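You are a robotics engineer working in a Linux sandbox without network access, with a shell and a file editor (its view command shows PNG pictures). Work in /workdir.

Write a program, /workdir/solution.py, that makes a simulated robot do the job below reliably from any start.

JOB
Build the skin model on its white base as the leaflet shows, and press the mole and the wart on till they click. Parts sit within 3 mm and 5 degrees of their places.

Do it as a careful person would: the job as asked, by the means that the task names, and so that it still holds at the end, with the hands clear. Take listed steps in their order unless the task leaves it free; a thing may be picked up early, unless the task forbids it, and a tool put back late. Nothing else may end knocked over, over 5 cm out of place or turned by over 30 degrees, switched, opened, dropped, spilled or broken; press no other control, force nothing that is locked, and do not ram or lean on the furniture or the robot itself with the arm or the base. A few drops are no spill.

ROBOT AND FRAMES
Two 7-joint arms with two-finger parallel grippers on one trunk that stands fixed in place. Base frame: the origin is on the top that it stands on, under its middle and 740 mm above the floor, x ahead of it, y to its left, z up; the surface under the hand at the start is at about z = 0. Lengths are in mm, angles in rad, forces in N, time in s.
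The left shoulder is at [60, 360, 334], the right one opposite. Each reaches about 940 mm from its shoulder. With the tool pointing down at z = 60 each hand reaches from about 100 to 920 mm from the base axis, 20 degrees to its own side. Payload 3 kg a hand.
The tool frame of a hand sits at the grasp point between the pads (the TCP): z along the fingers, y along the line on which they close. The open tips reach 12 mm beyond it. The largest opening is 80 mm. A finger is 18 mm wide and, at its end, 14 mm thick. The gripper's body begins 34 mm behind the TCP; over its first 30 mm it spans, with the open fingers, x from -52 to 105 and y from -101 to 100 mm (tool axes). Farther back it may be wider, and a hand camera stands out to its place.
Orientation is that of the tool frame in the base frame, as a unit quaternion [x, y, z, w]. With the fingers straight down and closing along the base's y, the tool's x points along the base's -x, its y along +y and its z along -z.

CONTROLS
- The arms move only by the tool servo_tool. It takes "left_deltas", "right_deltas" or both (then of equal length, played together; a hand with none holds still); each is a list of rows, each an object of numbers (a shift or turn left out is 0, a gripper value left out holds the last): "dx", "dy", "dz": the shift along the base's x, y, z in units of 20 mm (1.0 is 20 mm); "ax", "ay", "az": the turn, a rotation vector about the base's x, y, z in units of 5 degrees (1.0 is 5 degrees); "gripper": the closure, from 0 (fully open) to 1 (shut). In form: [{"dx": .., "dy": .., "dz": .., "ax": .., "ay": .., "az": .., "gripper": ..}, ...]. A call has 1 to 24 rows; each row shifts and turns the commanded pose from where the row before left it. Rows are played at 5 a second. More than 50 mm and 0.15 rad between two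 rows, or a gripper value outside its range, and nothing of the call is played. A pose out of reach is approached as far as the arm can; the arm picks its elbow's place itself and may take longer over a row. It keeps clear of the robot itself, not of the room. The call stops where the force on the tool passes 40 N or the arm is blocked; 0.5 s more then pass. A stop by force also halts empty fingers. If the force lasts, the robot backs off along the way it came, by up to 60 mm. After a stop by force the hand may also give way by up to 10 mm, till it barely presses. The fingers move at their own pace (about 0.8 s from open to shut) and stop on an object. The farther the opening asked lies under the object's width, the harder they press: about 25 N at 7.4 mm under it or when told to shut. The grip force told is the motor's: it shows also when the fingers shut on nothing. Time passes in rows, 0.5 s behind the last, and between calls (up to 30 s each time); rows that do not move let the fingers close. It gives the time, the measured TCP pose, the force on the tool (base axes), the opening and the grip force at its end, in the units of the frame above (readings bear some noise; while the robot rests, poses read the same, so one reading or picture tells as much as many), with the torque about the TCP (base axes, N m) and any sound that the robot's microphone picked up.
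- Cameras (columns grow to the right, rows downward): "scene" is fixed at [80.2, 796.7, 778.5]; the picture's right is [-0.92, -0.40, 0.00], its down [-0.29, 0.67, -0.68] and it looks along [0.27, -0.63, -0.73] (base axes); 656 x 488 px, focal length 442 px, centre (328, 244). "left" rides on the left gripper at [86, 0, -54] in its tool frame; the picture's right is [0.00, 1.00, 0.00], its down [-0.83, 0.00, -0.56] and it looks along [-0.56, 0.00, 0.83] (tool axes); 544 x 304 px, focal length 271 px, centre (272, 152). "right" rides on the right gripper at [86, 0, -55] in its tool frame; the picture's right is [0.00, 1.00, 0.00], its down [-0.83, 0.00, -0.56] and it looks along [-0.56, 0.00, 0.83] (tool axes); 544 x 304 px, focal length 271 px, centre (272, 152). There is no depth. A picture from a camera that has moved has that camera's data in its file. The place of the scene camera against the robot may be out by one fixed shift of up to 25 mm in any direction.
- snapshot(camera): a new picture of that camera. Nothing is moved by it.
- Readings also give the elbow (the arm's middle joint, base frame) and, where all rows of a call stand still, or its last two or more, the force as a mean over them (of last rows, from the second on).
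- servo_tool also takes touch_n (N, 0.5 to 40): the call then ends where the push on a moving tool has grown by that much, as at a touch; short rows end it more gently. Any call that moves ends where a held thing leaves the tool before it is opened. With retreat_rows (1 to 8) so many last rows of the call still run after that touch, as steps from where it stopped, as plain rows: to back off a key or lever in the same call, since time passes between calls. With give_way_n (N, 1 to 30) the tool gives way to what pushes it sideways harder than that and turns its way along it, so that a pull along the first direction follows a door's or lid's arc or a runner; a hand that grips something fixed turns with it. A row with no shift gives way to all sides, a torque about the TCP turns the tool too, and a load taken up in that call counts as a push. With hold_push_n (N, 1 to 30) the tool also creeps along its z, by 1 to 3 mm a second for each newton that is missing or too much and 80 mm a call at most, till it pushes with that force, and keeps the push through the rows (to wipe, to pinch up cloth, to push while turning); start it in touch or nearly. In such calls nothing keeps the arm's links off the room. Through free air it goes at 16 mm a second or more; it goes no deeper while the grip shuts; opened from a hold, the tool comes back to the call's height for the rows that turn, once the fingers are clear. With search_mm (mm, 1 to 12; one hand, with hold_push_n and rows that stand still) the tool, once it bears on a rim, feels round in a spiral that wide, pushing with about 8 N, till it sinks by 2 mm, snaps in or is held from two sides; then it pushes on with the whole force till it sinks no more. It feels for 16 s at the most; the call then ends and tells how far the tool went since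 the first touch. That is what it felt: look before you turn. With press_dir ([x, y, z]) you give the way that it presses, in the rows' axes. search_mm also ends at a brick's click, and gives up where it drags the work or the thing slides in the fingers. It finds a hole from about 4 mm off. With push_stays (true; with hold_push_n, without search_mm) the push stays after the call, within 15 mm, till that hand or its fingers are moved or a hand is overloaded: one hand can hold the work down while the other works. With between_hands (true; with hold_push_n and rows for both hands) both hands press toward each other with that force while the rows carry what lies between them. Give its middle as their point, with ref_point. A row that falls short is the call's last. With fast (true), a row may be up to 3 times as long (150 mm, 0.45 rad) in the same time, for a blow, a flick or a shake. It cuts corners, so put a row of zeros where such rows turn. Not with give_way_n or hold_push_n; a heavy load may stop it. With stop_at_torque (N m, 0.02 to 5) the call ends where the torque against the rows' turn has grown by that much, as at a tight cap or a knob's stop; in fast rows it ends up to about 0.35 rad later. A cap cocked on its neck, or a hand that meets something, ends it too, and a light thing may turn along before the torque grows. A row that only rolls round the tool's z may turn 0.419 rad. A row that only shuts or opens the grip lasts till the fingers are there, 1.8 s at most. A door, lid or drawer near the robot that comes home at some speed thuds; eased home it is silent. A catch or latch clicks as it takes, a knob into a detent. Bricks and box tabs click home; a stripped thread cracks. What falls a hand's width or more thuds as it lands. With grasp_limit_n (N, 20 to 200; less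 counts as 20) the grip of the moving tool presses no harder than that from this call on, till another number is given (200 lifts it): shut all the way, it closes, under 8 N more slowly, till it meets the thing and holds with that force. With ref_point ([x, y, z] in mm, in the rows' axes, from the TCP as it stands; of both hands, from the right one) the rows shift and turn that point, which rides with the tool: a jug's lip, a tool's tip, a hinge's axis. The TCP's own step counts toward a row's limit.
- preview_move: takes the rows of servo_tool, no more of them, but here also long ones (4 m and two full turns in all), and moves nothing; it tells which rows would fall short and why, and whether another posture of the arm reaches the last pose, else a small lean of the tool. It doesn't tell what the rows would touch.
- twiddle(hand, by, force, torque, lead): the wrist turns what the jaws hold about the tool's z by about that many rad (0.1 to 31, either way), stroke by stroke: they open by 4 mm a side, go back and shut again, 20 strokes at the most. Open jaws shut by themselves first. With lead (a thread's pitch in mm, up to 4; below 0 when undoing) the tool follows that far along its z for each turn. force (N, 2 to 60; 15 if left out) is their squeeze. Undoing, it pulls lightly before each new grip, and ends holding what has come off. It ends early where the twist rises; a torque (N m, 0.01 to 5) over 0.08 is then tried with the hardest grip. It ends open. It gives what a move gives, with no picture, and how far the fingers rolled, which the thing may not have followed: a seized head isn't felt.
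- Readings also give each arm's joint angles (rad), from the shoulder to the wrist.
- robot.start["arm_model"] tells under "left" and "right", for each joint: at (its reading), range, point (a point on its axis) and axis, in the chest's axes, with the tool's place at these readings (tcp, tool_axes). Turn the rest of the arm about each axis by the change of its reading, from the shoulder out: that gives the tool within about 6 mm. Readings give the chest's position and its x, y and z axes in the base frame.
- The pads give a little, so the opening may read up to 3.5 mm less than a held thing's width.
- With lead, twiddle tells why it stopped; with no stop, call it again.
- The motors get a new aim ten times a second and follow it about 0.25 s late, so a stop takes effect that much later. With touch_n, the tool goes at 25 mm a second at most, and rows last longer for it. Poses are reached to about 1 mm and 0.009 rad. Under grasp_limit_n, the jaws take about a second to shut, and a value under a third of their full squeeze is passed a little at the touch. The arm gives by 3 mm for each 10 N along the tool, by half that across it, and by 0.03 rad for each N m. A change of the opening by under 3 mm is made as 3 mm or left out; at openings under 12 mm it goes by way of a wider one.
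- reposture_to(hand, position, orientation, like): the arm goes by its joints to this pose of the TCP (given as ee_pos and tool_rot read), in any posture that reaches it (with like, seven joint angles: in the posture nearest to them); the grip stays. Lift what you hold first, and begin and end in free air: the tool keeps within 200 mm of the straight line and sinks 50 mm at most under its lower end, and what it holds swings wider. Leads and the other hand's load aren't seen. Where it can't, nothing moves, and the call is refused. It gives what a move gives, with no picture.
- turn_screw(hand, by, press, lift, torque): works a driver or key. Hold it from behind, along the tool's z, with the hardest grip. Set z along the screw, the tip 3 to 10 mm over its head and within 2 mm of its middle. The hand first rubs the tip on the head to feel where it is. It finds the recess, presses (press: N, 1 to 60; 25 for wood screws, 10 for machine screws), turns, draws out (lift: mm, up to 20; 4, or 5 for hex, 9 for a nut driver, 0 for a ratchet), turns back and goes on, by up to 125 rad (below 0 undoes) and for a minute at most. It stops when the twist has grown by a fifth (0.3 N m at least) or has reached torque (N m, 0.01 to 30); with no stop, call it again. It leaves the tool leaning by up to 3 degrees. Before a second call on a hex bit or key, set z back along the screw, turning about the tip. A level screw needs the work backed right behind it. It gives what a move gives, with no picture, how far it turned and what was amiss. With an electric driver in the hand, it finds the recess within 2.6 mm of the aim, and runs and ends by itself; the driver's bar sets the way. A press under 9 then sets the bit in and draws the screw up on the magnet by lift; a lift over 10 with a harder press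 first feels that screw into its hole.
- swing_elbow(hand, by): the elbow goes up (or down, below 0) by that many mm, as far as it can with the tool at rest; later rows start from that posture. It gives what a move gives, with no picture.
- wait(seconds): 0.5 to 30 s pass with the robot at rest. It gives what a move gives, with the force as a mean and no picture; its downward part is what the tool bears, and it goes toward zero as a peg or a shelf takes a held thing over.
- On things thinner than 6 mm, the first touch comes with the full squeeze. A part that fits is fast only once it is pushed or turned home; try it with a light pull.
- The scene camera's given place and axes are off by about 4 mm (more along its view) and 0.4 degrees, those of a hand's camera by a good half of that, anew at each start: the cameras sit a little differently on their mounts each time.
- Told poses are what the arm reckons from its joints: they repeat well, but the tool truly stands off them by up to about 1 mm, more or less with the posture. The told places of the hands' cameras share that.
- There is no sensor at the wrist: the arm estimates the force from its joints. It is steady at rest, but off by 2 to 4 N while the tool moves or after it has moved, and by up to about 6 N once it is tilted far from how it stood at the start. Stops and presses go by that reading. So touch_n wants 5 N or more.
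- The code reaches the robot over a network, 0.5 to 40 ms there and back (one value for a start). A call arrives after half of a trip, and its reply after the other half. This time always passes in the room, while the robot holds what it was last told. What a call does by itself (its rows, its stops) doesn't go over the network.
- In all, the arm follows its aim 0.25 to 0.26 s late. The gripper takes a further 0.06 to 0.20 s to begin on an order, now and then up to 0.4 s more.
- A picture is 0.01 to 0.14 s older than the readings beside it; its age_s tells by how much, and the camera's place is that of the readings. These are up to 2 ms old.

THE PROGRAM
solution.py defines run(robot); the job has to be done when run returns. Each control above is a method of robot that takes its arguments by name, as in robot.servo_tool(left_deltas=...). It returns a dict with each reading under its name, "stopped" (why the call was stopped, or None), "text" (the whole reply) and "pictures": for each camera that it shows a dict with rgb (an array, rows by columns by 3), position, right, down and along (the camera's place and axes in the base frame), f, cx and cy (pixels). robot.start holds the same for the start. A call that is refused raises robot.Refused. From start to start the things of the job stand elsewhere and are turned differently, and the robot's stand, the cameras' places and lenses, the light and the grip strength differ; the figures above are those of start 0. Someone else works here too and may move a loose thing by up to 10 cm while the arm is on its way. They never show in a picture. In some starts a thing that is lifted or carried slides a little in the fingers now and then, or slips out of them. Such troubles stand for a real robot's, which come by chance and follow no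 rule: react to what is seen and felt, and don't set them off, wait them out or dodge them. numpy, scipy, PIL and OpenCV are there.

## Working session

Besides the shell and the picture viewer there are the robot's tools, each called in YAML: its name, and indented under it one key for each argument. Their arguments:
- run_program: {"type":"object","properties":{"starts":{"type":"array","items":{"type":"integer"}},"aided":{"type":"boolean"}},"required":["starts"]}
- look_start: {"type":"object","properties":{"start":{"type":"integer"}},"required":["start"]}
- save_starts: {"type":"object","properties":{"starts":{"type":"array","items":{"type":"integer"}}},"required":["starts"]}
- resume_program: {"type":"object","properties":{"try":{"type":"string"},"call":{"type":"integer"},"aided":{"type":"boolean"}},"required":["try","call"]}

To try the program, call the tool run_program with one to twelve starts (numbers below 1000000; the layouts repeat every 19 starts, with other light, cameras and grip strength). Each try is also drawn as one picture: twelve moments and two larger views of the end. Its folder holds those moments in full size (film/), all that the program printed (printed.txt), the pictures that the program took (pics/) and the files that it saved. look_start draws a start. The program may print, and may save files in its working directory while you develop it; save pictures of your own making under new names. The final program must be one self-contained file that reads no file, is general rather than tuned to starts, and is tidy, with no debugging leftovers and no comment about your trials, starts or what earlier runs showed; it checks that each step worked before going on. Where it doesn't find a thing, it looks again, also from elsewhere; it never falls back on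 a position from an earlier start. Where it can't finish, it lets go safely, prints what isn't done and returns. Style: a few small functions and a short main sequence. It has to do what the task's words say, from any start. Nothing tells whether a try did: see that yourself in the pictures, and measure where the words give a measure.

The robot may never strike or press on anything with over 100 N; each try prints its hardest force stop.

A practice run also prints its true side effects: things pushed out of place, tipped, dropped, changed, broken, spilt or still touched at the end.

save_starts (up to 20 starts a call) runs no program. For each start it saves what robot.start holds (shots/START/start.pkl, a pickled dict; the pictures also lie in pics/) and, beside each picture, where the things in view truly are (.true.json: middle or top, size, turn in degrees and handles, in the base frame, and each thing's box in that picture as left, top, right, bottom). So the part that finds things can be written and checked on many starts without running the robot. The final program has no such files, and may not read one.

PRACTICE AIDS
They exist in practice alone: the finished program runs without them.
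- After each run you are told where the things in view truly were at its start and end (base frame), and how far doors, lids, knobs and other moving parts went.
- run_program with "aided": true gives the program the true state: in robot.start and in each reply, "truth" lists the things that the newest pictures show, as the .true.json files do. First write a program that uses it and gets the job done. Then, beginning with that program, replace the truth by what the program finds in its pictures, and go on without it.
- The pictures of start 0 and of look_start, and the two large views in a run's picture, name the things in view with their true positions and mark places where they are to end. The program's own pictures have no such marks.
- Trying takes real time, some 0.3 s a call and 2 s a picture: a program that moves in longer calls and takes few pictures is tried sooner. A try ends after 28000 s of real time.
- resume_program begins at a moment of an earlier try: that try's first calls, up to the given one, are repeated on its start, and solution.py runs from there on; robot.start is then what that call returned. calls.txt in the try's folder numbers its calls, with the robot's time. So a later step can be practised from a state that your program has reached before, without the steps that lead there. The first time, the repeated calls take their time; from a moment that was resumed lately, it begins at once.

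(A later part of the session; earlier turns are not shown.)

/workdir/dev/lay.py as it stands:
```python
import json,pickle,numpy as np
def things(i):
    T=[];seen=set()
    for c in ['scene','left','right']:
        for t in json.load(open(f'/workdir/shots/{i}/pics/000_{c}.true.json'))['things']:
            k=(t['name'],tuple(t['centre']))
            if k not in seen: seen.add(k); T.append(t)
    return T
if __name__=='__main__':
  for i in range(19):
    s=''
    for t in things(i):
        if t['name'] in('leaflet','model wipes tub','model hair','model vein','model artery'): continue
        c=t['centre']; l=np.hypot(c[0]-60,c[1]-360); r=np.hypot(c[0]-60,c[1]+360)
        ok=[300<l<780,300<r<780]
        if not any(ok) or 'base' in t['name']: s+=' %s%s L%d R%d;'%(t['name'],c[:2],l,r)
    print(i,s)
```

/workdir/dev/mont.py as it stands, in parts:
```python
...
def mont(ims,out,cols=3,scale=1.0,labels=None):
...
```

```bash
cd /workdir && cat src/f_plan.py dev/truth.py dev/e7.py dev/load.py
```

```text
# ---------------------------------------------------------------- choosing arms and grips

Way = namedtuple('Way', 'arm grip start target end final cost')  # start and end are the postures over the two ends


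def ways_home(arm, part, goal):
    """For each kind of grip, the cheapest grip of that kind at the goal: (cost, grip, posture)."""
    postures, costs = grip_costs(arm, part, raised(goal, part.drop), part.travel, 8)
    order = [i for i in np.argsort(-costs) if costs[i] < np.inf]
    return {part.grips[i].kind: (costs[i], part.grips[i], postures[i]) for i in order}


def ways_up(arm, part):
    postures, costs = grip_costs(arm, part, part.pose, part.lift, 18)
    return [(costs[i], part.grips[i], postures[i]) for i in np.argsort(costs) if costs[i] < np.inf]


def free_spots(cell, part):
    """Poses in which the part could stand on the table, clear of everything."""
    spots = np.array([frame((x, y, -part.hull[:, 2].min()), yaw * Z)
                      for x, y, yaw in grid(range(250, 551, 50), range(-450, 451, 50), range(0, 360, 45))])
    outline = np.c_[part.hull[::3, :2], np.full((len(part.hull[::3]), 2), (45, 40))]
    return spots[cell.room(placed(spots, outline), {part: None}) > 1]


def stage_costs(arm, part, spots, holds, spread):
    """For each spot, the best of these grips: (cost, index, posture)."""
    tools = (spots[:, None] @ np.array([grip.pose for _, grip, _ in holds])).reshape(-1, 4, 4)
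    hands = np.tile([hand_balls(grip.width + spread) for _, grip, _ in holds], (len(spots), 1, 1))
    postures, costs = arm.reach(lane(tools, part.lift), hands, {part: None})
    costs = costs.reshape(len(spots), -1) + [cost for cost, _, _ in holds]
    best = costs.argmin(1)
    return costs.min(1), best, postures.reshape(len(spots), -1, 7)[np.arange(len(spots)), best]


def relay(cell, part, ups, homes):
    """The best way to set the part down where one of the arms can take it on to its place."""
    spots = free_spots(cell, part)
    spots = spots[np.argsort(norm(spots[:, :2, 3] - (part.pose[:2, 3] + (400, 0)) / 2, axis=1) + cell.random.uniform(0, 300, len(spots)))[:100]]
    onward = np.full(len(spots), np.inf)
    for arm in (arm for arm in cell.arms if homes[arm]):
        onward = np.minimum(onward, stage_costs(arm, part, spots, sorted(homes[arm].values(), key=lambda home: home[0])[:4], 18)[0])
    for arm in (arm for arm in cell.arms if ups[arm]):
        costs, best, postures = stage_costs(arm, part, raised(spots, 1), ups[arm][:4], 12)
        i = np.argmin(costs + onward)
        _, grip, start = ups[arm][best[i]]
        yield Way(arm, grip, start, spots[i], postures[i], False, costs[i] + onward[i])


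def choose(cell, part, goal):
    """The best way to bring the part to its goal, or at least nearer to it."""
    ups, homes = {arm: ways_up(arm, part) for arm in cell.arms}, {arm: ways_home(arm, part, goal) for arm in cell.arms}
    ways = []
    for arm in cell.arms:
        for cost, grip, start in ups[arm]:
            if grip.kind in homes[arm]:
                more, twin, end = homes[arm][grip.kind]
                ways.append(Way(arm, grip, start, goal @ twin.pose @ inv(grip.pose), end, True, cost + more))
    if min([way.cost for way in ways], default=np.inf) > 9:
        ways += relay(cell, part, ups, homes)
    way = min(ways, key=lambda way: way.cost, default=None)
    if way is None or way.cost == np.inf:
        raise Trouble(f'no way to bring the {part.name} to its place')
    return way

TN={'fat layer':['fat'],'dermis layer':['dermis'],'outer skin layer':['skin'],'hair follicle':['left follicle','right follicle'],'sweat gland':['gland'],'model artery':['artery'],'model vein':['vein'],'model hair':['left hair','right hair'],'model mole':['mole'],'model wart':['wart'],'skin model base':['base'],'model parts rest':['rest'],'leaflet':['leaflet'],'model wipes tub':['tub']}
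def true_pose(t):
    n=TN[t['name']][0]; c=np.array(t['centre'],float); off=np.array([0,0,-t['size'][2]/2])
    if 'foll' in n or n=='gland': off[1]=1.5
    if 'hair' in n: off[0]=-6.5
    if n in('artery','vein'): off[2]=0
    T=frame(c,t['yaw']*Z)@frame(off)
    if abs(T[2,3])<0.8: T[2,3]=0
    return T
def set_truth(cell,truth):
    used={}
    for t in truth:
        if t['name'] not in TN: continue
        k=used.get(t['name'],0); used[t['name']]=k+1
        if k<len(TN[t['name']]): cell.things[TN[t['name']][k]].pose=true_pose(t)
import pickle,sys
LOG=[]
def snap(arm,tag):
    r=arm.cell.call('snapshot',camera=arm.side)
    LOG.append(dict(tag=tag,hand=arm.side,pic=r['pictures'][arm.side],pose=arm.pose,truth=r.get('truth'),gap=float(arm.reading('finger_gap')),hold=arm.hold,q=arm.joints))
    return r.get('truth') or []
def near_truth(part,truth,where):
    c=[t for t in truth if t['name'] in TN and part.name in TN[t['name']]]
    return min(c,key=lambda t:norm(true_pose(t)[:3,3]-where[:3,3])) if c else None
def tell(part,truth,where,tag):
    t=near_truth(part,truth,where)
    if t is None: print('   ',tag,'not in view'); return
    d,w=change(where,true_pose(t)); print('   ',tag,'off',d,'yaw %.1f'%w[2],'tilt',t['tilt'],'z',t['foot_top_z'])
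def settle(arm,target):
    for k in range(2):
        d,w=change(arm.pose,target)
        if norm(d[:2])<0.5 and norm(w)<0.4: break
        arm.shift(d,w)
    d,w=change(arm.pose,target); print('    settled after',k,d,w)
def sound(r): return [l for l in r['text'].split('\n') if not l.startswith(('t:','left_','right_','chest','stops so','stopped','left joints','right joints'))]
def lower(arm,depth,pace,touch=10):
    z0=arm.pose[2,3]; r=arm.shift(-depth*Z,pace=pace,touch_n=touch)
    print('    lower %.1f of %.1f'%(z0-arm.pose[2,3],depth),'F',arm.reading('force'),'gap',arm.reading('finger_gap'),(r['stopped'] or '')[:60],sound(r)); return r
def move(cell,part,way):
    arm=way.arm
    for o in cell.arms:
        if o is not arm: o.park()
    arm.fingers(opening(way.grip.width)); arm.travel(way.start)
    tr=snap(arm,part.name+' pick hover'); tell(part,tr,part.pose,'before')
    t=near_truth(part,tr,part.pose)
    if t: part.pose=true_pose(t)
    contact=part.pose@way.grip.pose
    arm.go(raised(contact,part.lift)); tr=snap(arm,part.name+' over'); tell(part,tr,part.pose,'over')
    t=near_truth(part,tr,part.pose)
    if t is None or norm(change(true_pose(t),part.pose)[0])>3:
        arm.go(lane(contact,part.lift)[-1]); arm.go(raised(arm.pose,60)); t=near_truth(part,snap(arm,part.name+' moved'),part.pose); part.pose=true_pose(t); return False
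    arm.go(raised(contact,8),pace=5); lower(arm,8,1.5)
    arm.fingers(0); arm.servo([{}]*2)
    print('    gap',arm.reading('finger_gap'),'of',way.grip.width,'grip',arm.reading('gripper_force'),'F',arm.reading('force'))
    arm.load,arm.hold=part,inv(arm.pose)@part.pose
    arm.hold[1,3]=(inv(way.grip.pose))[1,3]
    tell(part,snap(arm,part.name+' gripped'),part.pose,'gripped'); part.pose=None
    arm.go(raised(contact,part.lift),pace=4); arm.go(lane(contact,part.lift)[-1]); arm.servo([{}]*3)
    print('    lifted F',arm.reading('force'),arm.reading('torque'))
    tell(part,snap(arm,part.name+' lifted'),arm.pose@arm.hold,'lifted')
    arm.travel(way.end)
    tell(part,snap(arm,part.name+' put hover'),arm.pose@arm.hold,'carried')
    drop,travel=(part.drop,part.travel) if way.final else (0,part.lift)
    tool=raised(way.target,drop)@inv(arm.hold)
    arm.go(raised(tool,travel)); settle(arm,raised(tool,travel)); snap(arm,part.name+' above')
    for k in range(8):
        left=arm.pose[2,3]-tool[2,3]
        if left<0.8: break
        if left>travel-12: r=lower(arm,min(left,15),1,12)
        elif left>8: r=lower(arm,left-4,2.5,14)
        else: r=lower(arm,left+(0 if drop else 1),0.5,12)
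        if r['stopped'] and left-(arm.pose[2,3]-tool[2,3])<0.5: break
    if part.name in('mole','wart') and way.final:
        pushed=0
        for k in range(18):
            r=arm.shift(-1.0*Z,pace=0.5); pushed+=1; print('      press z %.1f'%(arm.pose[2,3]-tool[2,3]),arm.reading('force'),r['stopped'],sound(r))
            if sound(r) or arm.reading('force')[2]>34 or r['stopped']: break
        arm.shift(0.3*max(0,arm.reading('force')[2])*Z,pace=2)
    print('    short by %.1f'%(arm.pose[2,3]-tool[2,3]),change(tool,arm.pose)[0])
    tell(part,snap(arm,part.name+' down'),way.target,'down')
    r=arm.fingers(way.grip.width+8); print('   ',sound(r)); arm.load=arm.hold=None; part.pose=way.target
    arm.go(raised(tool,travel),pace=5); arm.go(lane(tool,travel)[-1])
    tell(part,snap(arm,part.name+' placed'),way.target,'PLACED'); return way.final
def all_truth(cell):
    seen={}
    def add(tr):
        for t in tr: seen[(t['name'],tuple(t['centre']))]=t
    add(cell.robot.start['truth'])
    for arm in cell.arms:
        p=arm.pose[:3,3]; arm.go(aimed((min(p[0],440),p[1],max(p[2],310)),0),pace=30)
    cell.floor=280
    for arm in cell.arms: arm.park()
    add(cell.call('snapshot',camera='scene')['truth'])
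    for arm in cell.arms:
        s=np.sign(arm.points[0,1])
        for at,h,tl in (((400,420*s,400),20*s,15),((400,120*s,400),-20*s,15)):
            t=aimed(at,h,tl)[None]; arm.travel(arm.inverse(t,arm.seeds(t,0))[0][0]); add(snap(arm,'survey'))
        arm.park()
    cell.floor=0; set_truth(cell,list(seen.values()))
def refind(cell,arm,part):
    if arm.load and arm.reading('finger_gap')>2: print('   still holding'); arm.fingers(60)
    arm.load=arm.hold=None; arm.servo([{}]*8)
    arm.shift(40*Z); tr=snap(arm,part.name+' trouble'); 
    for a in cell.arms: a.park()
    tr=tr+cell.call('snapshot',camera='scene')['truth']+snap(arm,'parked')
    for t in tr:
        if t['name'] in TN and part.name in TN[t['name']]: print('   NOW',{k:v for k,v in t.items() if k!='name'})
    t=near_truth(part,tr,LAST[0]); part.pose=true_pose(t) if t and (t['tilt']<5 or part.name in('artery','vein')) else None
LAST=[None]
def run(robot):
    np.set_printoptions(suppress=True,precision=1,linewidth=200)
    cell=Cell(robot); all_truth(cell)
    try:
        for part in cell.parts:
            goal=cell.things['base'].pose@part.place
            for k in range(4):
                if part.pose is None: print('LOST',part.name); break
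                try: way=choose(cell,part,goal)
                except Trouble as e: print('TROUBLE',e); break
                if 'hair' in part.name and not way.final: print('TROUBLE hair relay'); break
                print(part.name,way.arm.side,way.grip.pose[:3,3],way.grip.pose[:3,2],way.final,'t',cell.now['t'])
                try:
                    if move(cell,part,way): break
                except Trouble as e:
                    print('TROUBLE',e,'|',sound(cell.now),way.arm.pose[:3,3],way.arm.reading('finger_gap')); LAST[0]=way.arm.pose; refind(cell,way.arm,part)
        for arm in cell.arms: arm.park()
    finally: pickle.dump(LOG,open('log.pkl','wb'))
import sys,pickle,time,glob,os
sys.path.insert(0,'/workdir/dev')
for f in sorted(glob.glob('/workdir/src/[a-x]_*.py')): exec(compile(open(f).read(),f,'exec'))
np.set_printoptions(suppress=True,precision=2,linewidth=200)
from lay import things as laythings
exec(open('/workdir/dev/truth.py').read())
```

```bash
cd /workdir && cat dev/ba.py dev/ba1.py dev/draw.py dev/mont.py dev/lay.py dev/rect.py dev/diag.py dev/plan1.py dev/plan2.py; ls v runs/014_start0 runs/014_start0/* | head -120; ls shots/0 shots/0/pics
```

```text
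import numpy as np,cv2,pickle
from scipy.spatial.transform import Rotation as Rot
from scipy.optimize import least_squares
np.set_printoptions(suppress=True,precision=2,linewidth=200)
def pose(p=(0,0,0),w=(0,0,0)):
    T=np.eye(4); T[:3,3]=p; T[:3,:3]=Rot.from_rotvec(w,degrees=True).as_matrix(); return T
def app(T,P): return P@T[:3,:3].T+T[:3,3]
class V:
    def __init__(s,l,gamma=1.0):
        p=l['pic']; s.rgb=p['rgb']; s.img=cv2.GaussianBlur(255*(p['rgb'].astype(np.float32)/255)**gamma,(0,0),0.6)
        s.T=np.eye(4); s.T[:3,:3]=Rot.from_matrix(np.stack([p['right'],p['down'],p['along']],1)).as_matrix(); s.T[:3,3]=p['position']; s.f=p['f']; s.c=np.array([p['cx'],p['cy']])-0.5
    def px(s,C): return s.c+s.f*C[...,:2]/C[...,2:]
# model: list of (name, p0,p1, n1,n2, shift dir) ; rods: (name,p0,p1,r)
def box(nm,lo,hi,skip=()):
    E=[]; lo=np.array(lo,float);hi=np.array(hi,float); I=np.eye(3)
    for a in range(3):
        b,c=(a+1)%3,(a+2)%3
        for sb in(-1,1):
            for sc in(-1,1):
                p=lo.copy(); p[b]=(lo,hi)[sb>0][b]; p[c]=(lo,hi)[sc>0][c]; q=p.copy(); q[a]=hi[a]
                n1,n2=f"{nm}{'xyz'[b]}{'-+'[sb>0]}",f"{nm}{'xyz'[c]}{'-+'[sc>0]}"
                E.append((p,q,I[b]*sb,I[c]*sc,[(n1,I[b]),(n2,I[c])]))
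    return E
Z=np.array([0,0,1.]);X=np.array([1.,0,0]);Y=np.array([0,1.,0])
def circ(nm,x,y,z,r,zn,sx=1):
    a=np.linspace(0,2*np.pi,17); P=np.stack([x+r*np.cos(a),y+r*np.sin(a),z+0*a],1); m=(a[1:]+a[:-1])/2
    return [(P[i],P[i+1],Z,Z,[(nm+'r',np.array([np.cos(m[i]),np.sin(m[i]),0])),(nm+'x',X*sx),(nm+'y',Y),(zn,Z)]) for i in range(16)]
def seg(nm,p,q,d,zn): return [(np.array(p,float),np.array(q,float),Z,Z,[(nm,d),(zn,Z)])]
def samples(E,rods,eye,step=1.5):
    out=[]
    E=list(E)
    for nm,p,q,r,ex in rods:
        p,q=np.array(p,float),np.array(q,float); n=np.cross(q-p,eye-p); n/=np.linalg.norm(n); e=(eye-p)/np.linalg.norm(eye-p)
        for s in(-1,1): E.append((p+s*r*n,q+s*r*n,e,e,[(nm+'r',s*n)]+ex))
    for p,q,n1,n2,par in E:
        L=np.linalg.norm(q-p); d=eye-(p+q)/2; d/=np.linalg.norm(d)
        a,b=n1@d,n2@d
        if max(a,b)<0.15 or -0.02<min(a,b)<0.2: continue
        n=max(1,int(L/step))
        for t in (np.arange(n)+.5)/n:
            if L>5 and min(t,1-t)*L<1.5: continue
            out.append((p+(q-p)*t,(q-p)/L,par))
    return out
def measure(v,C,T,r):
    uv=v.px(C); t=v.px(C+T*.1)-uv; t/=np.linalg.norm(t,axis=1)[:,None]; n=t[:,::-1]*[1,-1]
    s=np.arange(-r-1.5,r+1.51,.5)
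    prof=0
    for k in(-1,0,1):
        g=(uv[:,None]+n[:,None]*s[:,None]+k*t[:,None]).astype(np.float32)
        prof=prof+cv2.remap(v.img,g[...,0],g[...,1],cv2.INTER_CUBIC)/3
    G=np.linalg.norm(prof[:,4:]-prof[:,:-4],axis=2); s=s[2:-2]
    i=np.argmax(G[:,1:-1]*np.exp(-.5*(s[1:-1]/r)**2),1)+1; k=np.arange(len(i))
    for _ in range(2): i=np.clip(i+(G[k,i+1]>G[k,i])-(G[k,i-1]>G[k,i]).astype(int),1,len(s)-2)
    a,b,c=G[k,i-1],G[k,i],G[k,i+1]
    off=s[i]+.25*(a-c)/np.minimum(a-2*b+c,-1e-6)
    ok=(b>8)&(b>=a)&(b>=c)&(uv[:,0]>6)&(uv[:,0]<538)&(uv[:,1]>6)&(uv[:,1]<232)&(C[:,2]>20)
    return uv+n*off[:,None],n,ok
def bundle(views,objs,free,radii=(9,5,3,2,2),show=None):
    """objs: name->(E,rods,[x,y,z,yaw],viewidx)"""
    names=list(objs); x=np.concatenate([np.zeros(6)]+[objs[n][2] for n in names]+[np.zeros(len(free))]).astype(float); x0=x.copy(); nb=6+4*len(names)
    for it,r in enumerate(radii):
        obs=[]
        for k,nm in enumerate(names):
            for vi in objs[nm][3]:
                v=views[vi]; o=x[6+4*k:10+4*k]; M=np.linalg.inv(v.T@pose(x[:3],x[3:6]))@pose(o[:3],(0,0,o[3]))
                S=samples(objs[nm][0],objs[nm][1],np.linalg.inv(M)[:3,3])
                P=np.array([s[0] for s in S]); T=np.array([s[1] for s in S]); D=np.zeros((len(S),len(free),3))
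                for i,s in enumerate(S):
                    for pn,d in s[2]:
                        if pn in free: D[i,free.index(pn)]+=d
                m,n,ok=measure(v,app(M,P+np.einsum('ijk,j->ik',D,x[nb:])),T@M[:3,:3].T,r)
                obs.append((k,v,P[ok],D[ok],m[ok],n[ok]))
        def res(x,parts=False):
            R=[]
            for k,v,P,D,m,n in obs:
                o=x[6+4*k:10+4*k]; M=np.linalg.inv(v.T@pose(x[:3],x[3:6]))@pose(o[:3],(0,0,o[3]))
                R.append(((v.px(app(M,P+np.einsum('ijk,j->ik',D,x[nb:])))-m)*n).sum(1))
            if parts: return R
            return np.concatenate(R+[x[:3]/10,x[3:6]/1,x[nb:]*(3 if it<2 else .1)])
        x=least_squares(res,x,loss='soft_l1' if it<2 else 'cauchy',f_scale=.3 if it>1 else 1).x
    print('cam',x[:6])
    for k,nm in enumerate(names): print(nm,x[6+4*k:10+4*k])
    print({f:round(float(v),2) for f,v in zip(free,x[nb:])})
    print('med res',[round(float(np.median(np.abs(r))),2) for r in res(x,True)])
    return x
from ba import *
import sys
L=pickle.load(open('/workdir/runs/004_start5/log.pkl','rb'))
for gamma in (1.0,2.2):
    views=[V(l,gamma) for l in L]
    base=box('b',(-105,-50,0),(105,50,16))+seg('l0',(-50,-40.5,16),(50,-40.5,16),Y,'bz+')+seg('l1',(-50,-29.5,16),(50,-29.5,16),Y,'bz+')+seg('lx',(-50,-40.5,16),(-50,-29.5,16),-X,'bz+')+seg('lx',(50,-40.5,16),(50,-29.5,16),X,'bz+')
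    rods=[('p',(s*68,18,20),(s*68,18,108),3,[('px',X*s),('py',Y)]) for s in(-1,1)]
    fat=box('f',(-80,-25,0),(80,25,30))+circ('fh',-68,10,30,3.5,'fz+',-1)+circ('fh',68,10,30,3.5,'fz+')
    for s in(-1,1):
        fat+=seg('g0',(s*12.5,-25,30),(s*12.5,25,30),X*s,'fz+')+seg('g1',(s*27.5,-25,30),(s*27.5,25,30),X*s,'fz+')
    fol=box('o',(-14.5,-8.5,0),(14.5,8.5,34))+circ('oh',0,0,34,4,'oz+')
    gl=box('s',(-14.5,-8.5,0),(14.5,8.5,34))
    objs=dict(base=(base,rods,[276,-50,0,-90],[0,1,2,3,4]),fat=(fat,[],[230,211,0,24],[5,6,7,8]),fol=(fol,[],[408.5,324.5,0,-15],[10,11,12,13]),gl=(gl,[],[447,-87,0,134],[16,17,18]))
    x=bundle(views,objs,['bx+','bx-','by+','by-','bz+','l0','l1','lx','pr','px','py','fx+','fx-','fy+','fy-','fhr','fhx','fhy','g0','g1','ox+','oy+','oz+','ohr','ohx','ohy','sx+','sy+','sz+'])
    pickle.dump(x[:6],open('/workdir/dev/calL.pkl','wb')) if gamma==1 else 0
    der=box('d',(-80,-25,0),(80,25,44))+circ('dh',-68,10,44,3.5,'dz+',-1)+circ('dh',68,10,44,3.5,'dz+')
    for c in(-40,0,40):
        der+=seg('back',(c-15,-3,44),(c+15,-3,44),Y,'dz+')
        for s in(-1,1):
            der+=seg('side',(c+s*15,-3,44),(c+s*15,-20.5,44),X*s,'dz+')+seg('lip',(c+s*15,-20.5,44),(c+s*10.5,-20.5,44),Y,'dz+')+seg('win',(c+s*10.5,-25,44),(c+s*10.5,-20.5,44),X*s,'dz+')
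    rest=box('r',(-85,-30,0),(85,30,4))+box('k',(15,-12,4),(85,12,32))
    rr=[('v',(-65,-22,20),(-65,22,20),7,[('ax',X),('vz',Z)]),('v',(-20,-22,20),(-20,22,20),7,[('vx',X),('vz',Z)]),('h',(32,0,35),(32,0,60),3.4,[('h1x',X),('hy',Y)]),('h',(76,0,35),(76,0,60),3.4,[('h2x',X),('hy',Y)])]
    objs=dict(der=(der,[],[528,-319,0,95],[19,20,21,22,23,24,26,27,29]),rest=(rest,rr,[427,-420,0,-100],[22,23,24]),rest2=(rest,rr,[426,-418,0,-101],[25,26,27,28,29]))
    x=bundle(views,objs,['dx+','dy+','dy-','dhr','dhx','dhy','back','side','lip','win','rx+','ry+','rz+','kx+','kx-','ky+','ky-','kz+','vr','ax','vx','vz','hr','h1x','h2x','hy'])
    pickle.dump(x[:6],open('/workdir/dev/calR.pkl','wb')) if gamma==1 else 0
from PIL import Image
from mont import mont
def pproj(pic,P):
    d=np.asarray(P,float)-pic['position']; z=d@pic['along']
    return np.stack([pic['cx']+pic['f']*(d@pic['right'])/z, pic['cy']+pic['f']*(d@pic['down'])/z],-1),z
def draw_solids(im,pic,pose,solids,s=1,col=(0,255,0)):
    for at,half in solids:
        C=grid(*[(-h,h) for h in half])
        for i in range(8):
            for j in range(i):
                if (C[i]!=C[j]).sum()==1:
                    P=apply(pose@at,np.linspace(C[i],C[j],20)); uv,z=pproj(pic,P); uv=uv[z>20]
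                    if len(uv)>1: cv2.polylines(im,[np.round(uv*s*16).astype(np.int32)],False,col,1,cv2.LINE_AA,4)
def big(pic,s=2,gain=1.3):
    return cv2.resize(np.clip(pic['rgb']*gain,0,255).astype(np.uint8),None,fx=s,fy=s,interpolation=cv2.INTER_CUBIC)
import sys,pickle
from PIL import Image,ImageDraw
def mont(ims,out,cols=3,scale=1.0,labels=None):
    w,h=[int(x*scale) for x in ims[0].size]
    W=Image.new('RGB',(w*cols,h*((len(ims)+cols-1)//cols)))
    for i,im in enumerate(ims):
        im=im.resize((w,h),Image.LANCZOS)
        if labels: ImageDraw.Draw(im).text((3,3),str(labels[i]),fill=(255,255,0))
        W.paste(im,((i%cols)*w,(i//cols)*h))
    W.save(out)
import json,pickle,numpy as np
def things(i):
    T=[];seen=set()
    for c in ['scene','left','right']:
        for t in json.load(open(f'/workdir/shots/{i}/pics/000_{c}.true.json'))['things']:
            k=(t['name'],tuple(t['centre']))
            if k not in seen: seen.add(k); T.append(t)
    return T
if __name__=='__main__':
  for i in range(19):
    s=''
    for t in things(i):
        if t['name'] in('leaflet','model wipes tub','model hair','model vein','model artery'): continue
        c=t['centre']; l=np.hypot(c[0]-60,c[1]-360); r=np.hypot(c[0]-60,c[1]+360)
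        ok=[300<l<780,300<r<780]
        if not any(ok) or 'base' in t['name']: s+=' %s%s L%d R%d;'%(t['name'],c[:2],l,r)
    print(i,s)
import numpy as np,cv2,pickle
def proj(pic,P):
    d=np.asarray(P,float)-pic['position']; z=d@pic['along']
    return np.stack([pic['cx']+pic['f']*(d@pic['right'])/z, pic['cy']+pic['f']*(d@pic['down'])/z],-1)
def rect(pic,o,u,v,hu,hv,s=6,grid=10):
    a=np.arange(-hu,hu,1/s); b=np.arange(hv,-hv,-1/s)
    P=np.array(o,float)+a[None,:,None]*np.array(u)+b[:,None,None]*np.array(v)
    q=(proj(pic,P)-0.5).astype(np.float32)
    im=cv2.remap(pic['rgb'],q[...,0],q[...,1],cv2.INTER_CUBIC)
    im=np.clip(im*1.4,0,255).astype(np.uint8)
    if grid:
        for x in range(-(int(hu)//grid)*grid,int(hu)+1,grid):
            for y in range(-(int(hv)//grid)*grid,int(hv)+1,grid):
                cv2.drawMarker(im,(int((x+hu)*s),int((hv-y)*s)),(0,255,0) if x and y else (255,255,0),cv2.MARKER_CROSS,7)
    return im
def ax(yaw):
    c,s=np.cos(np.radians(yaw)),np.sin(np.radians(yaw)); return np.array([c,s,0]),np.array([-s,c,0])
exec(open('/workdir/dev/load.py').read())
class Fake:
    class Refused(Exception): pass
    def __init__(s,i): s.start=pickle.load(open(f'/workdir/shots/{i}/start.pkl','rb'))
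def mkcell(i):
    cell=Cell(Fake(i)); set_truth(cell,laythings(i))
    if cell.things['base'].pose is None: cell.things['base'].pose=frame({0:(226,200,0),2:(226,50,0),11:(226,50,0)}[i],-90*Z)
    for arm in cell.arms:
        o=np.sign(arm.points[0,1]); t=aimed(arm.points[0]*[1,1,0]+[220,270*o,400],50*o)[None]
        cell.now[arm.side+'_joint angles']=arm.inverse(t,arm.seeds(t,0))[0][0]
    return cell
def terms(self,q,hand,moved):
    shoulder, links, wrist = self.body(q, hand)
    other = next(arm for arm in self.cell.arms if arm is not self)
    fixed = np.concatenate(other.body(other.joints[None], hand_balls(80)[::6] + [0, 0, 0, 25]), 1)[0]
    moving = np.concatenate([links, wrist], 1)
    g=dict(stand=gaps_between(wrist, self.stand),shoulder=gaps_between(wrist, shoulder),mastL=gaps_between(links,MAST),mastH=gaps_between(wrist,MAST),ostand=gaps_between(moving,other.stand),oarm=gaps_between(moving,fixed),table=(moving[...,2]-moving[...,3]).min(1))
    for thing in self.cell.things.values():
        pose = moved.get(thing, thing.pose)
        for k,(at, half) in enumerate(thing.solids if pose is not None else ()):
            outside = np.maximum(np.abs(apply(inv(pose @ at), moving[..., :3])) - half, 0)
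            g[thing.name+str(k)]=(norm(outside,axis=-1) - moving[..., 3]).min(1)
    return g
def diag(cell,p,pose,rise,spread,top=4):
    for arm in cell.arms:
        out=[]
        for gi,(G,w,c,_) in enumerate(p.grips):
            sw=np.array(arm.SWINGS); L=lane(np.tile(pose@G,(len(sw),1,1)),rise); q=arm.seeds(L[0],sw); worst=np.full(len(sw),99.); why=['']*len(sw)
            for k,P in enumerate(L):
                q,ok=arm.inverse(P,q); g=terms(arm,q,hand_balls(w+spread),{p:pose})
                for j in range(len(sw)):
                    n=min(g,key=lambda n:g[n][j]); v=g[n][j]
                    if not ok[j]: v,n=-100-k*0,'ik'+''.join(str(a+1) for a in range(7) if min(q[j,a]-arm.low[a],arm.high[a]-q[j,a])<1e-3)
                    if v<worst[j]: worst[j],why[j]=v,f'{n}@{k}'
            j=worst.argmax(); out.append((worst[j],gi,why[j],sw[j]))
        out.sort(reverse=True)
        print('    ',arm.side,'  '.join('#%d %.0f %s sw%.1f'%(gi,v,w,s) for v,gi,w,s in out[:top]))
if __name__=='__main__':
  for a in sys.argv[1:]:
    i,name,what=a.split(':'); cell=mkcell(int(i))
    for p in cell.parts:
        goal=cell.things['base'].pose@p.place
        if p.name==name.replace('_',' '):
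            print(a,p.pose[:2,3],round(np.degrees(np.arctan2(p.pose[1,0],p.pose[0,0]))))
            diag(cell,p,p.pose,p.lift,18) if what=='pick' else diag(cell,p,raised(goal,p.drop),p.travel,8)
        p.pose=goal
exec(open('/workdir/dev/load.py').read())
class Fake:
    class Refused(Exception): pass
    def __init__(s,i): s.start=pickle.load(open(f'/workdir/shots/{i}/start.pkl','rb'))
for i in map(int,sys.argv[1:]):
    cell=Cell(Fake(i)); set_truth(cell,laythings(i))
    if cell.things['base'].pose is None: cell.things['base'].pose=frame({0:(226,200,0),2:(226,50,0),11:(226,50,0)}[i],-90*Z)
    for arm in cell.arms:
        o=np.sign(arm.points[0,1]); t=aimed(arm.points[0]*[1,1,0]+[220,270*o,400],50*o)[None]
        cell.now[arm.side+'_joint angles']=arm.inverse(t,arm.seeds(t,0))[0][0]
    t0=time.time(); print('== layout',i,cell.things['base'].pose[:2,3])
    for p in cell.parts:
        goal=cell.things['base'].pose@p.place
        if p.pose is not None:
            s=''; best=np.inf
            for arm in cell.arms:
                q1,c1=grip_costs(arm,p,p.pose,p.lift,18); q2,c2=grip_costs(arm,p,raised(goal,p.drop),p.travel,8)
                k=np.array([g.kind for g in p.grips]); c=c1+np.array([c2[k==j].min() for j in range(k.max()+1)])[k]; best=min(best,c.min())
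                s+=' %s pick %d (%.1f) place %d (%.1f) both %d (%.1f #%d);'%(arm.side[0],np.isfinite(c1).sum(),c1.min(),np.isfinite(c2).sum(),c2.min(),np.isfinite(c).sum(),c.min(),c.argmin())
            if best>9 or len(sys.argv)==2: print('  %-14s'%p.name,p.pose[:2,3].round(),s)
        p.pose=goal
    print('  time %.1f'%(time.time()-t0))
exec(open('/workdir/dev/diag.py').read().split("if __name__")[0])
def gd(g):
    T=g.pose; return 'at%s close%s z%s'%(T[:3,3].round(),T[:3,1].round(1),T[:3,2].round(1))
for i in map(int,sys.argv[1:]):
    cell=mkcell(i); t0=time.time(); print('== layout',i)
    for p in cell.parts:
        goal=cell.things['base'].pose@p.place
        for k in range(3 if p.pose is not None else 0):
            try: w=choose(cell,p,goal)
            except Trouble as e: print('  !!',e); break
            if w.cost>7 or not w.final or k: print('  %-14s'%p.name,p.pose[:2,3].round(),w.arm.side,'%.1f'%w.cost,gd(w.grip),'HOME' if w.final else w.target[:2,3])
            p.pose=w.target
            if w.final: break
        p.pose=goal
    print('  time %.0f'%(time.time()-t0))
runs/014_start0/calls.txt
runs/014_start0/film.png
runs/014_start0/log.pkl
runs/014_start0/printed.txt
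runs/014_start0/solution.py

runs/014_start0:
calls.txt
film
film.png
log.pkl
pics
printed.txt
solution.py

runs/014_start0/film:
00_0s.png
01_22s.png
02_54s.png
03_75s.png
04_103s.png
05_131s.png
06_177s.png
07_221s.png
08_274s.png
09_341s.png
10_446s.png
11_545s.png

runs/014_start0/pics:
000_left.json
000_left.png
000_right.json
000_right.png
000_scene.json
000_scene.png
008_scene.json
008_scene.png
011_left.json
011_left.png
015_left.json
015_left.png
022_right.json
022_right.png
025_right.json
025_right.png
038_right.json
038_right.png
040_right.json
040_right.png
046_right.json
046_right.png
051_right.json
051_right.png
055_right.json
055_right.png
057_right.json
057_right.png
065_right.json
065_right.png
070_right.json
070_right.png
073_right.json
073_right.png
076_right.json
076_right.png
082_right.json
082_right.png
086_right.json
086_right.png
089_right.json
089_right.png
093_right.json
093_right.png
096_right.json
096_right.png
100_right.json
100_right.png
105_right.json
105_right.png
107_right.json
107_right.png
113_right.json
113_right.png
118_right.json
118_right.png
121_right.json
121_right.png
125_right.json
125_right.png
128_right.json
128_right.png
132_right.json
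132_right.png
137_right.json
137_right.png
139_right.json
139_right.png
144_right.json
144_right.png
149_right.json
149_right.png
151_right.json
151_right.png
153_right.json
153_right.png
158_right.json
158_right.png
163_right.json
163_right.png
167_right.json
167_right.png
169_right.json
169_right.png
172_right.json
172_right.png
180_right.json
180_right.png
182_right.json
182_right.png
shots/0:
pics
start.pkl

shots/0/pics:
000_left.json
000_left.png
000_left.true.json
000_right.json
000_right.png
000_right.true.json
000_scene.json
000_scene.png
000_scene.true.json
```

View /workdir/start0/pics/000_scene.png

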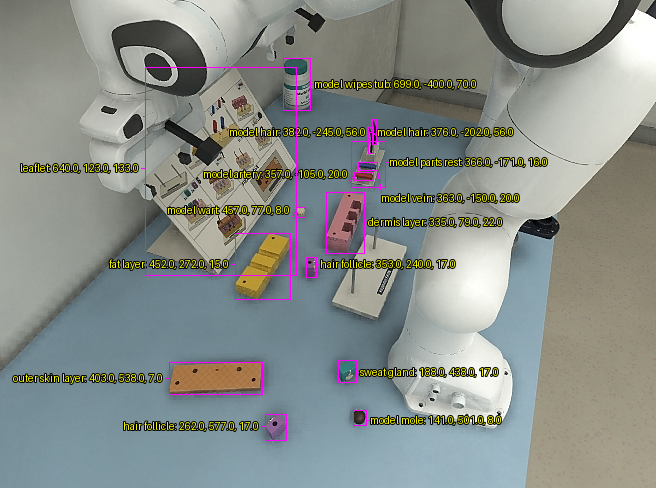

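```bash
cd /workdir && cat > dev/m1.py <<'E'
import sys,pickle
sys.path.insert(0,'/workdir/dev')
from mont import mont
from PIL import Image
runs=sys.argv[1].split(','); tag=sys.argv[2]; cols=int(sys.argv[3]) if len(sys.argv)>3 else 3
ims=[];lab=[]
for r in runs:
    L=pickle.load(open(f'/workdir/runs/{r}/log.pkl','rb'))
    for i,l in enumerate(L):
        if any(t in l['tag'] for t in tag.split('|')): ims.append(Image.fromarray(l['pic']['rgb'])); lab.append(f"{r} {i} {l['tag']}")
n=int(sys.argv[4]) if len(sys.argv)>4 else 15
mont(ims[:n],'/workdir/v/m.png',cols,1.0,lab[:n]); print(len(ims))
E
python dev/m1.py 014_start0,014_start1,014_start2,014_start3 survey 4 16
```

```text
16
```

View /workdir/v/m.png

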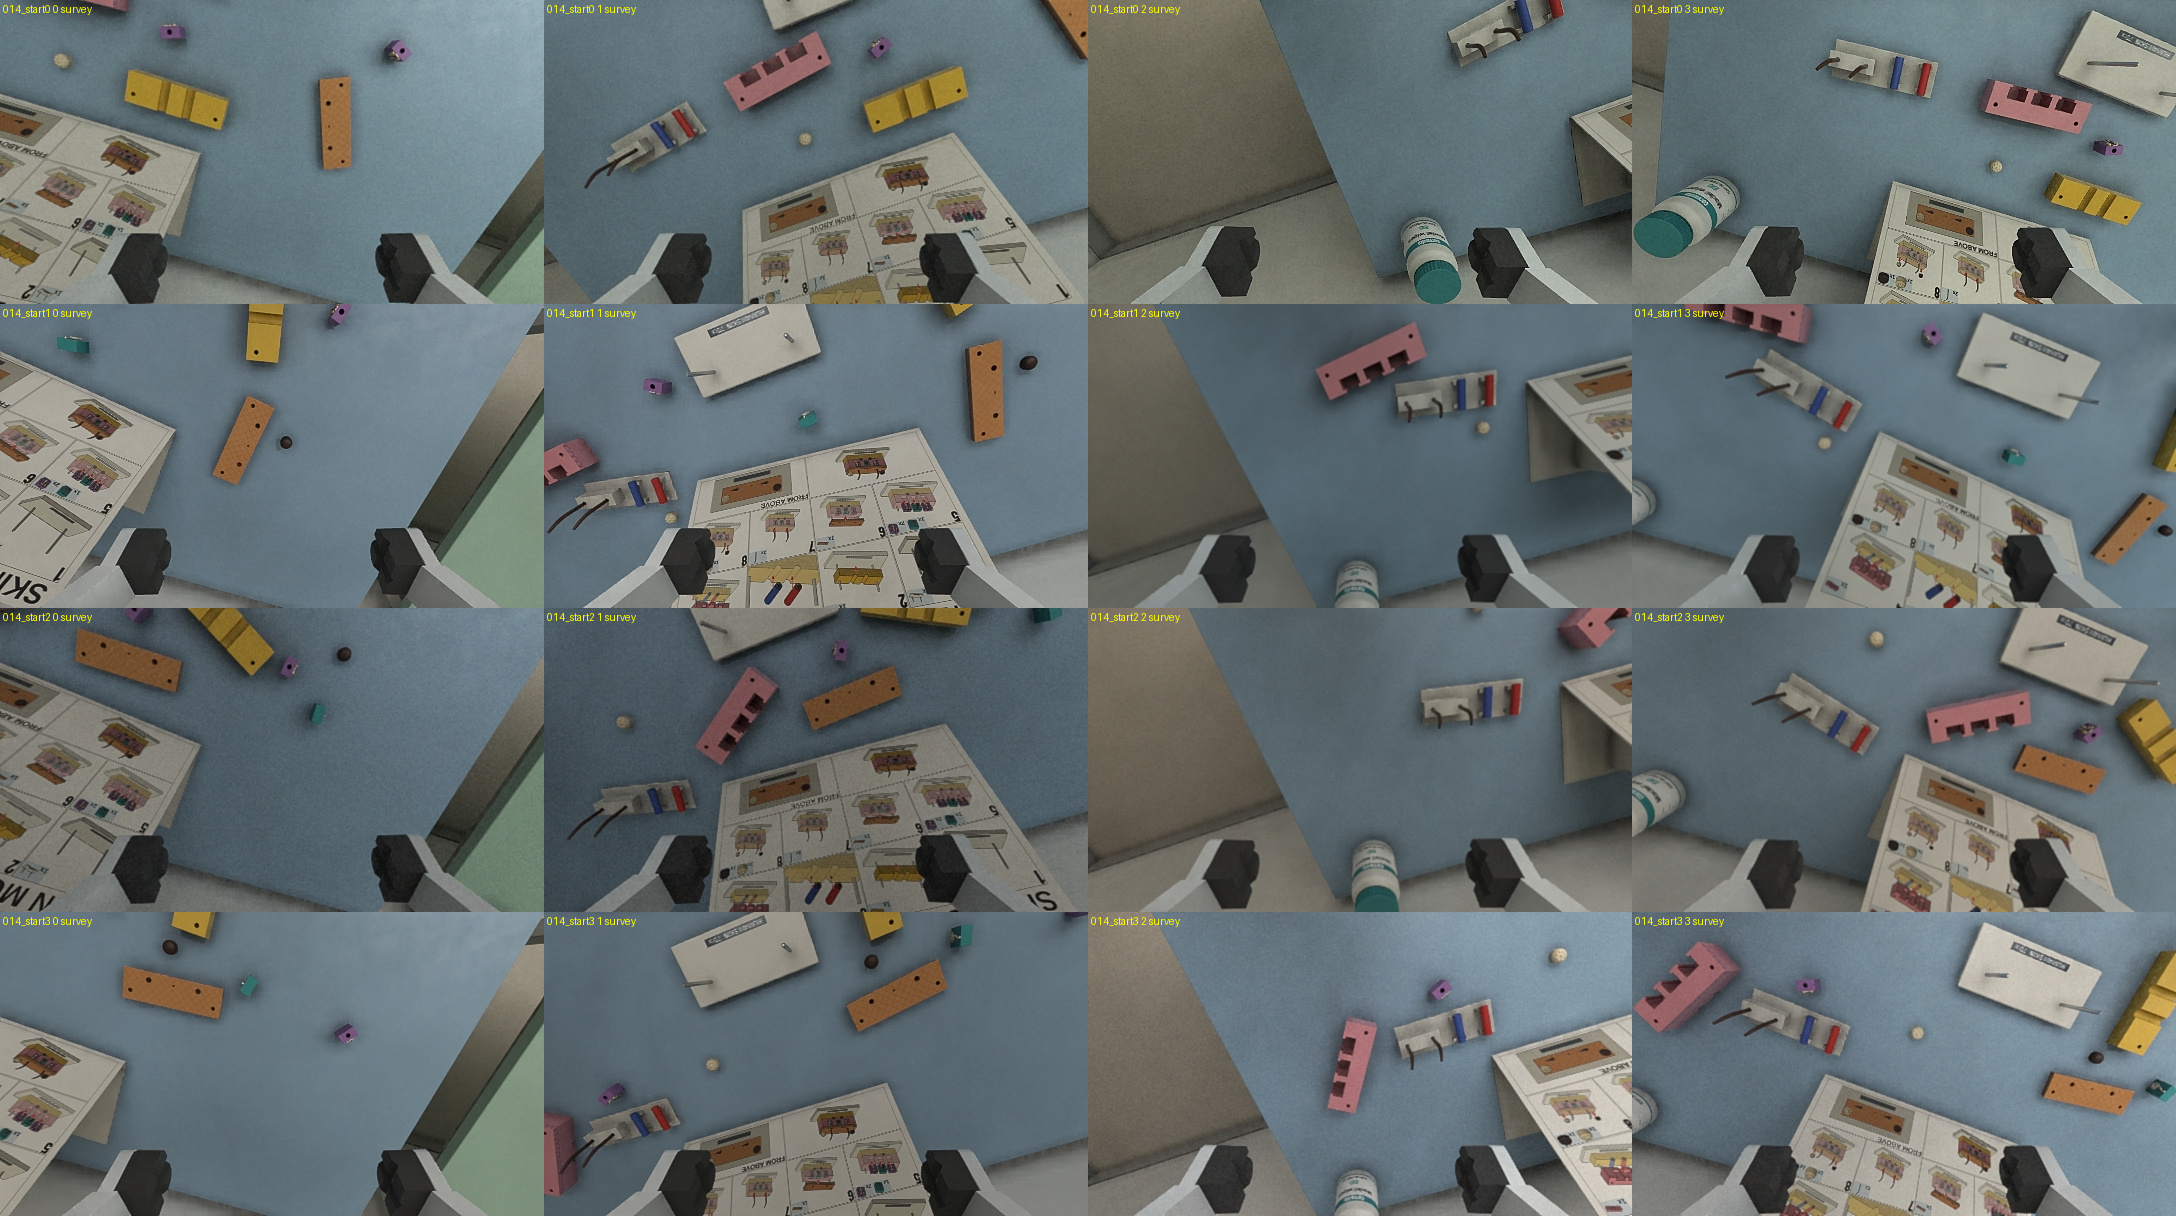

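```bash
cd /workdir && python dev/m1.py 014_start2 "pick hover| over" 4 24
```

```text
28
```

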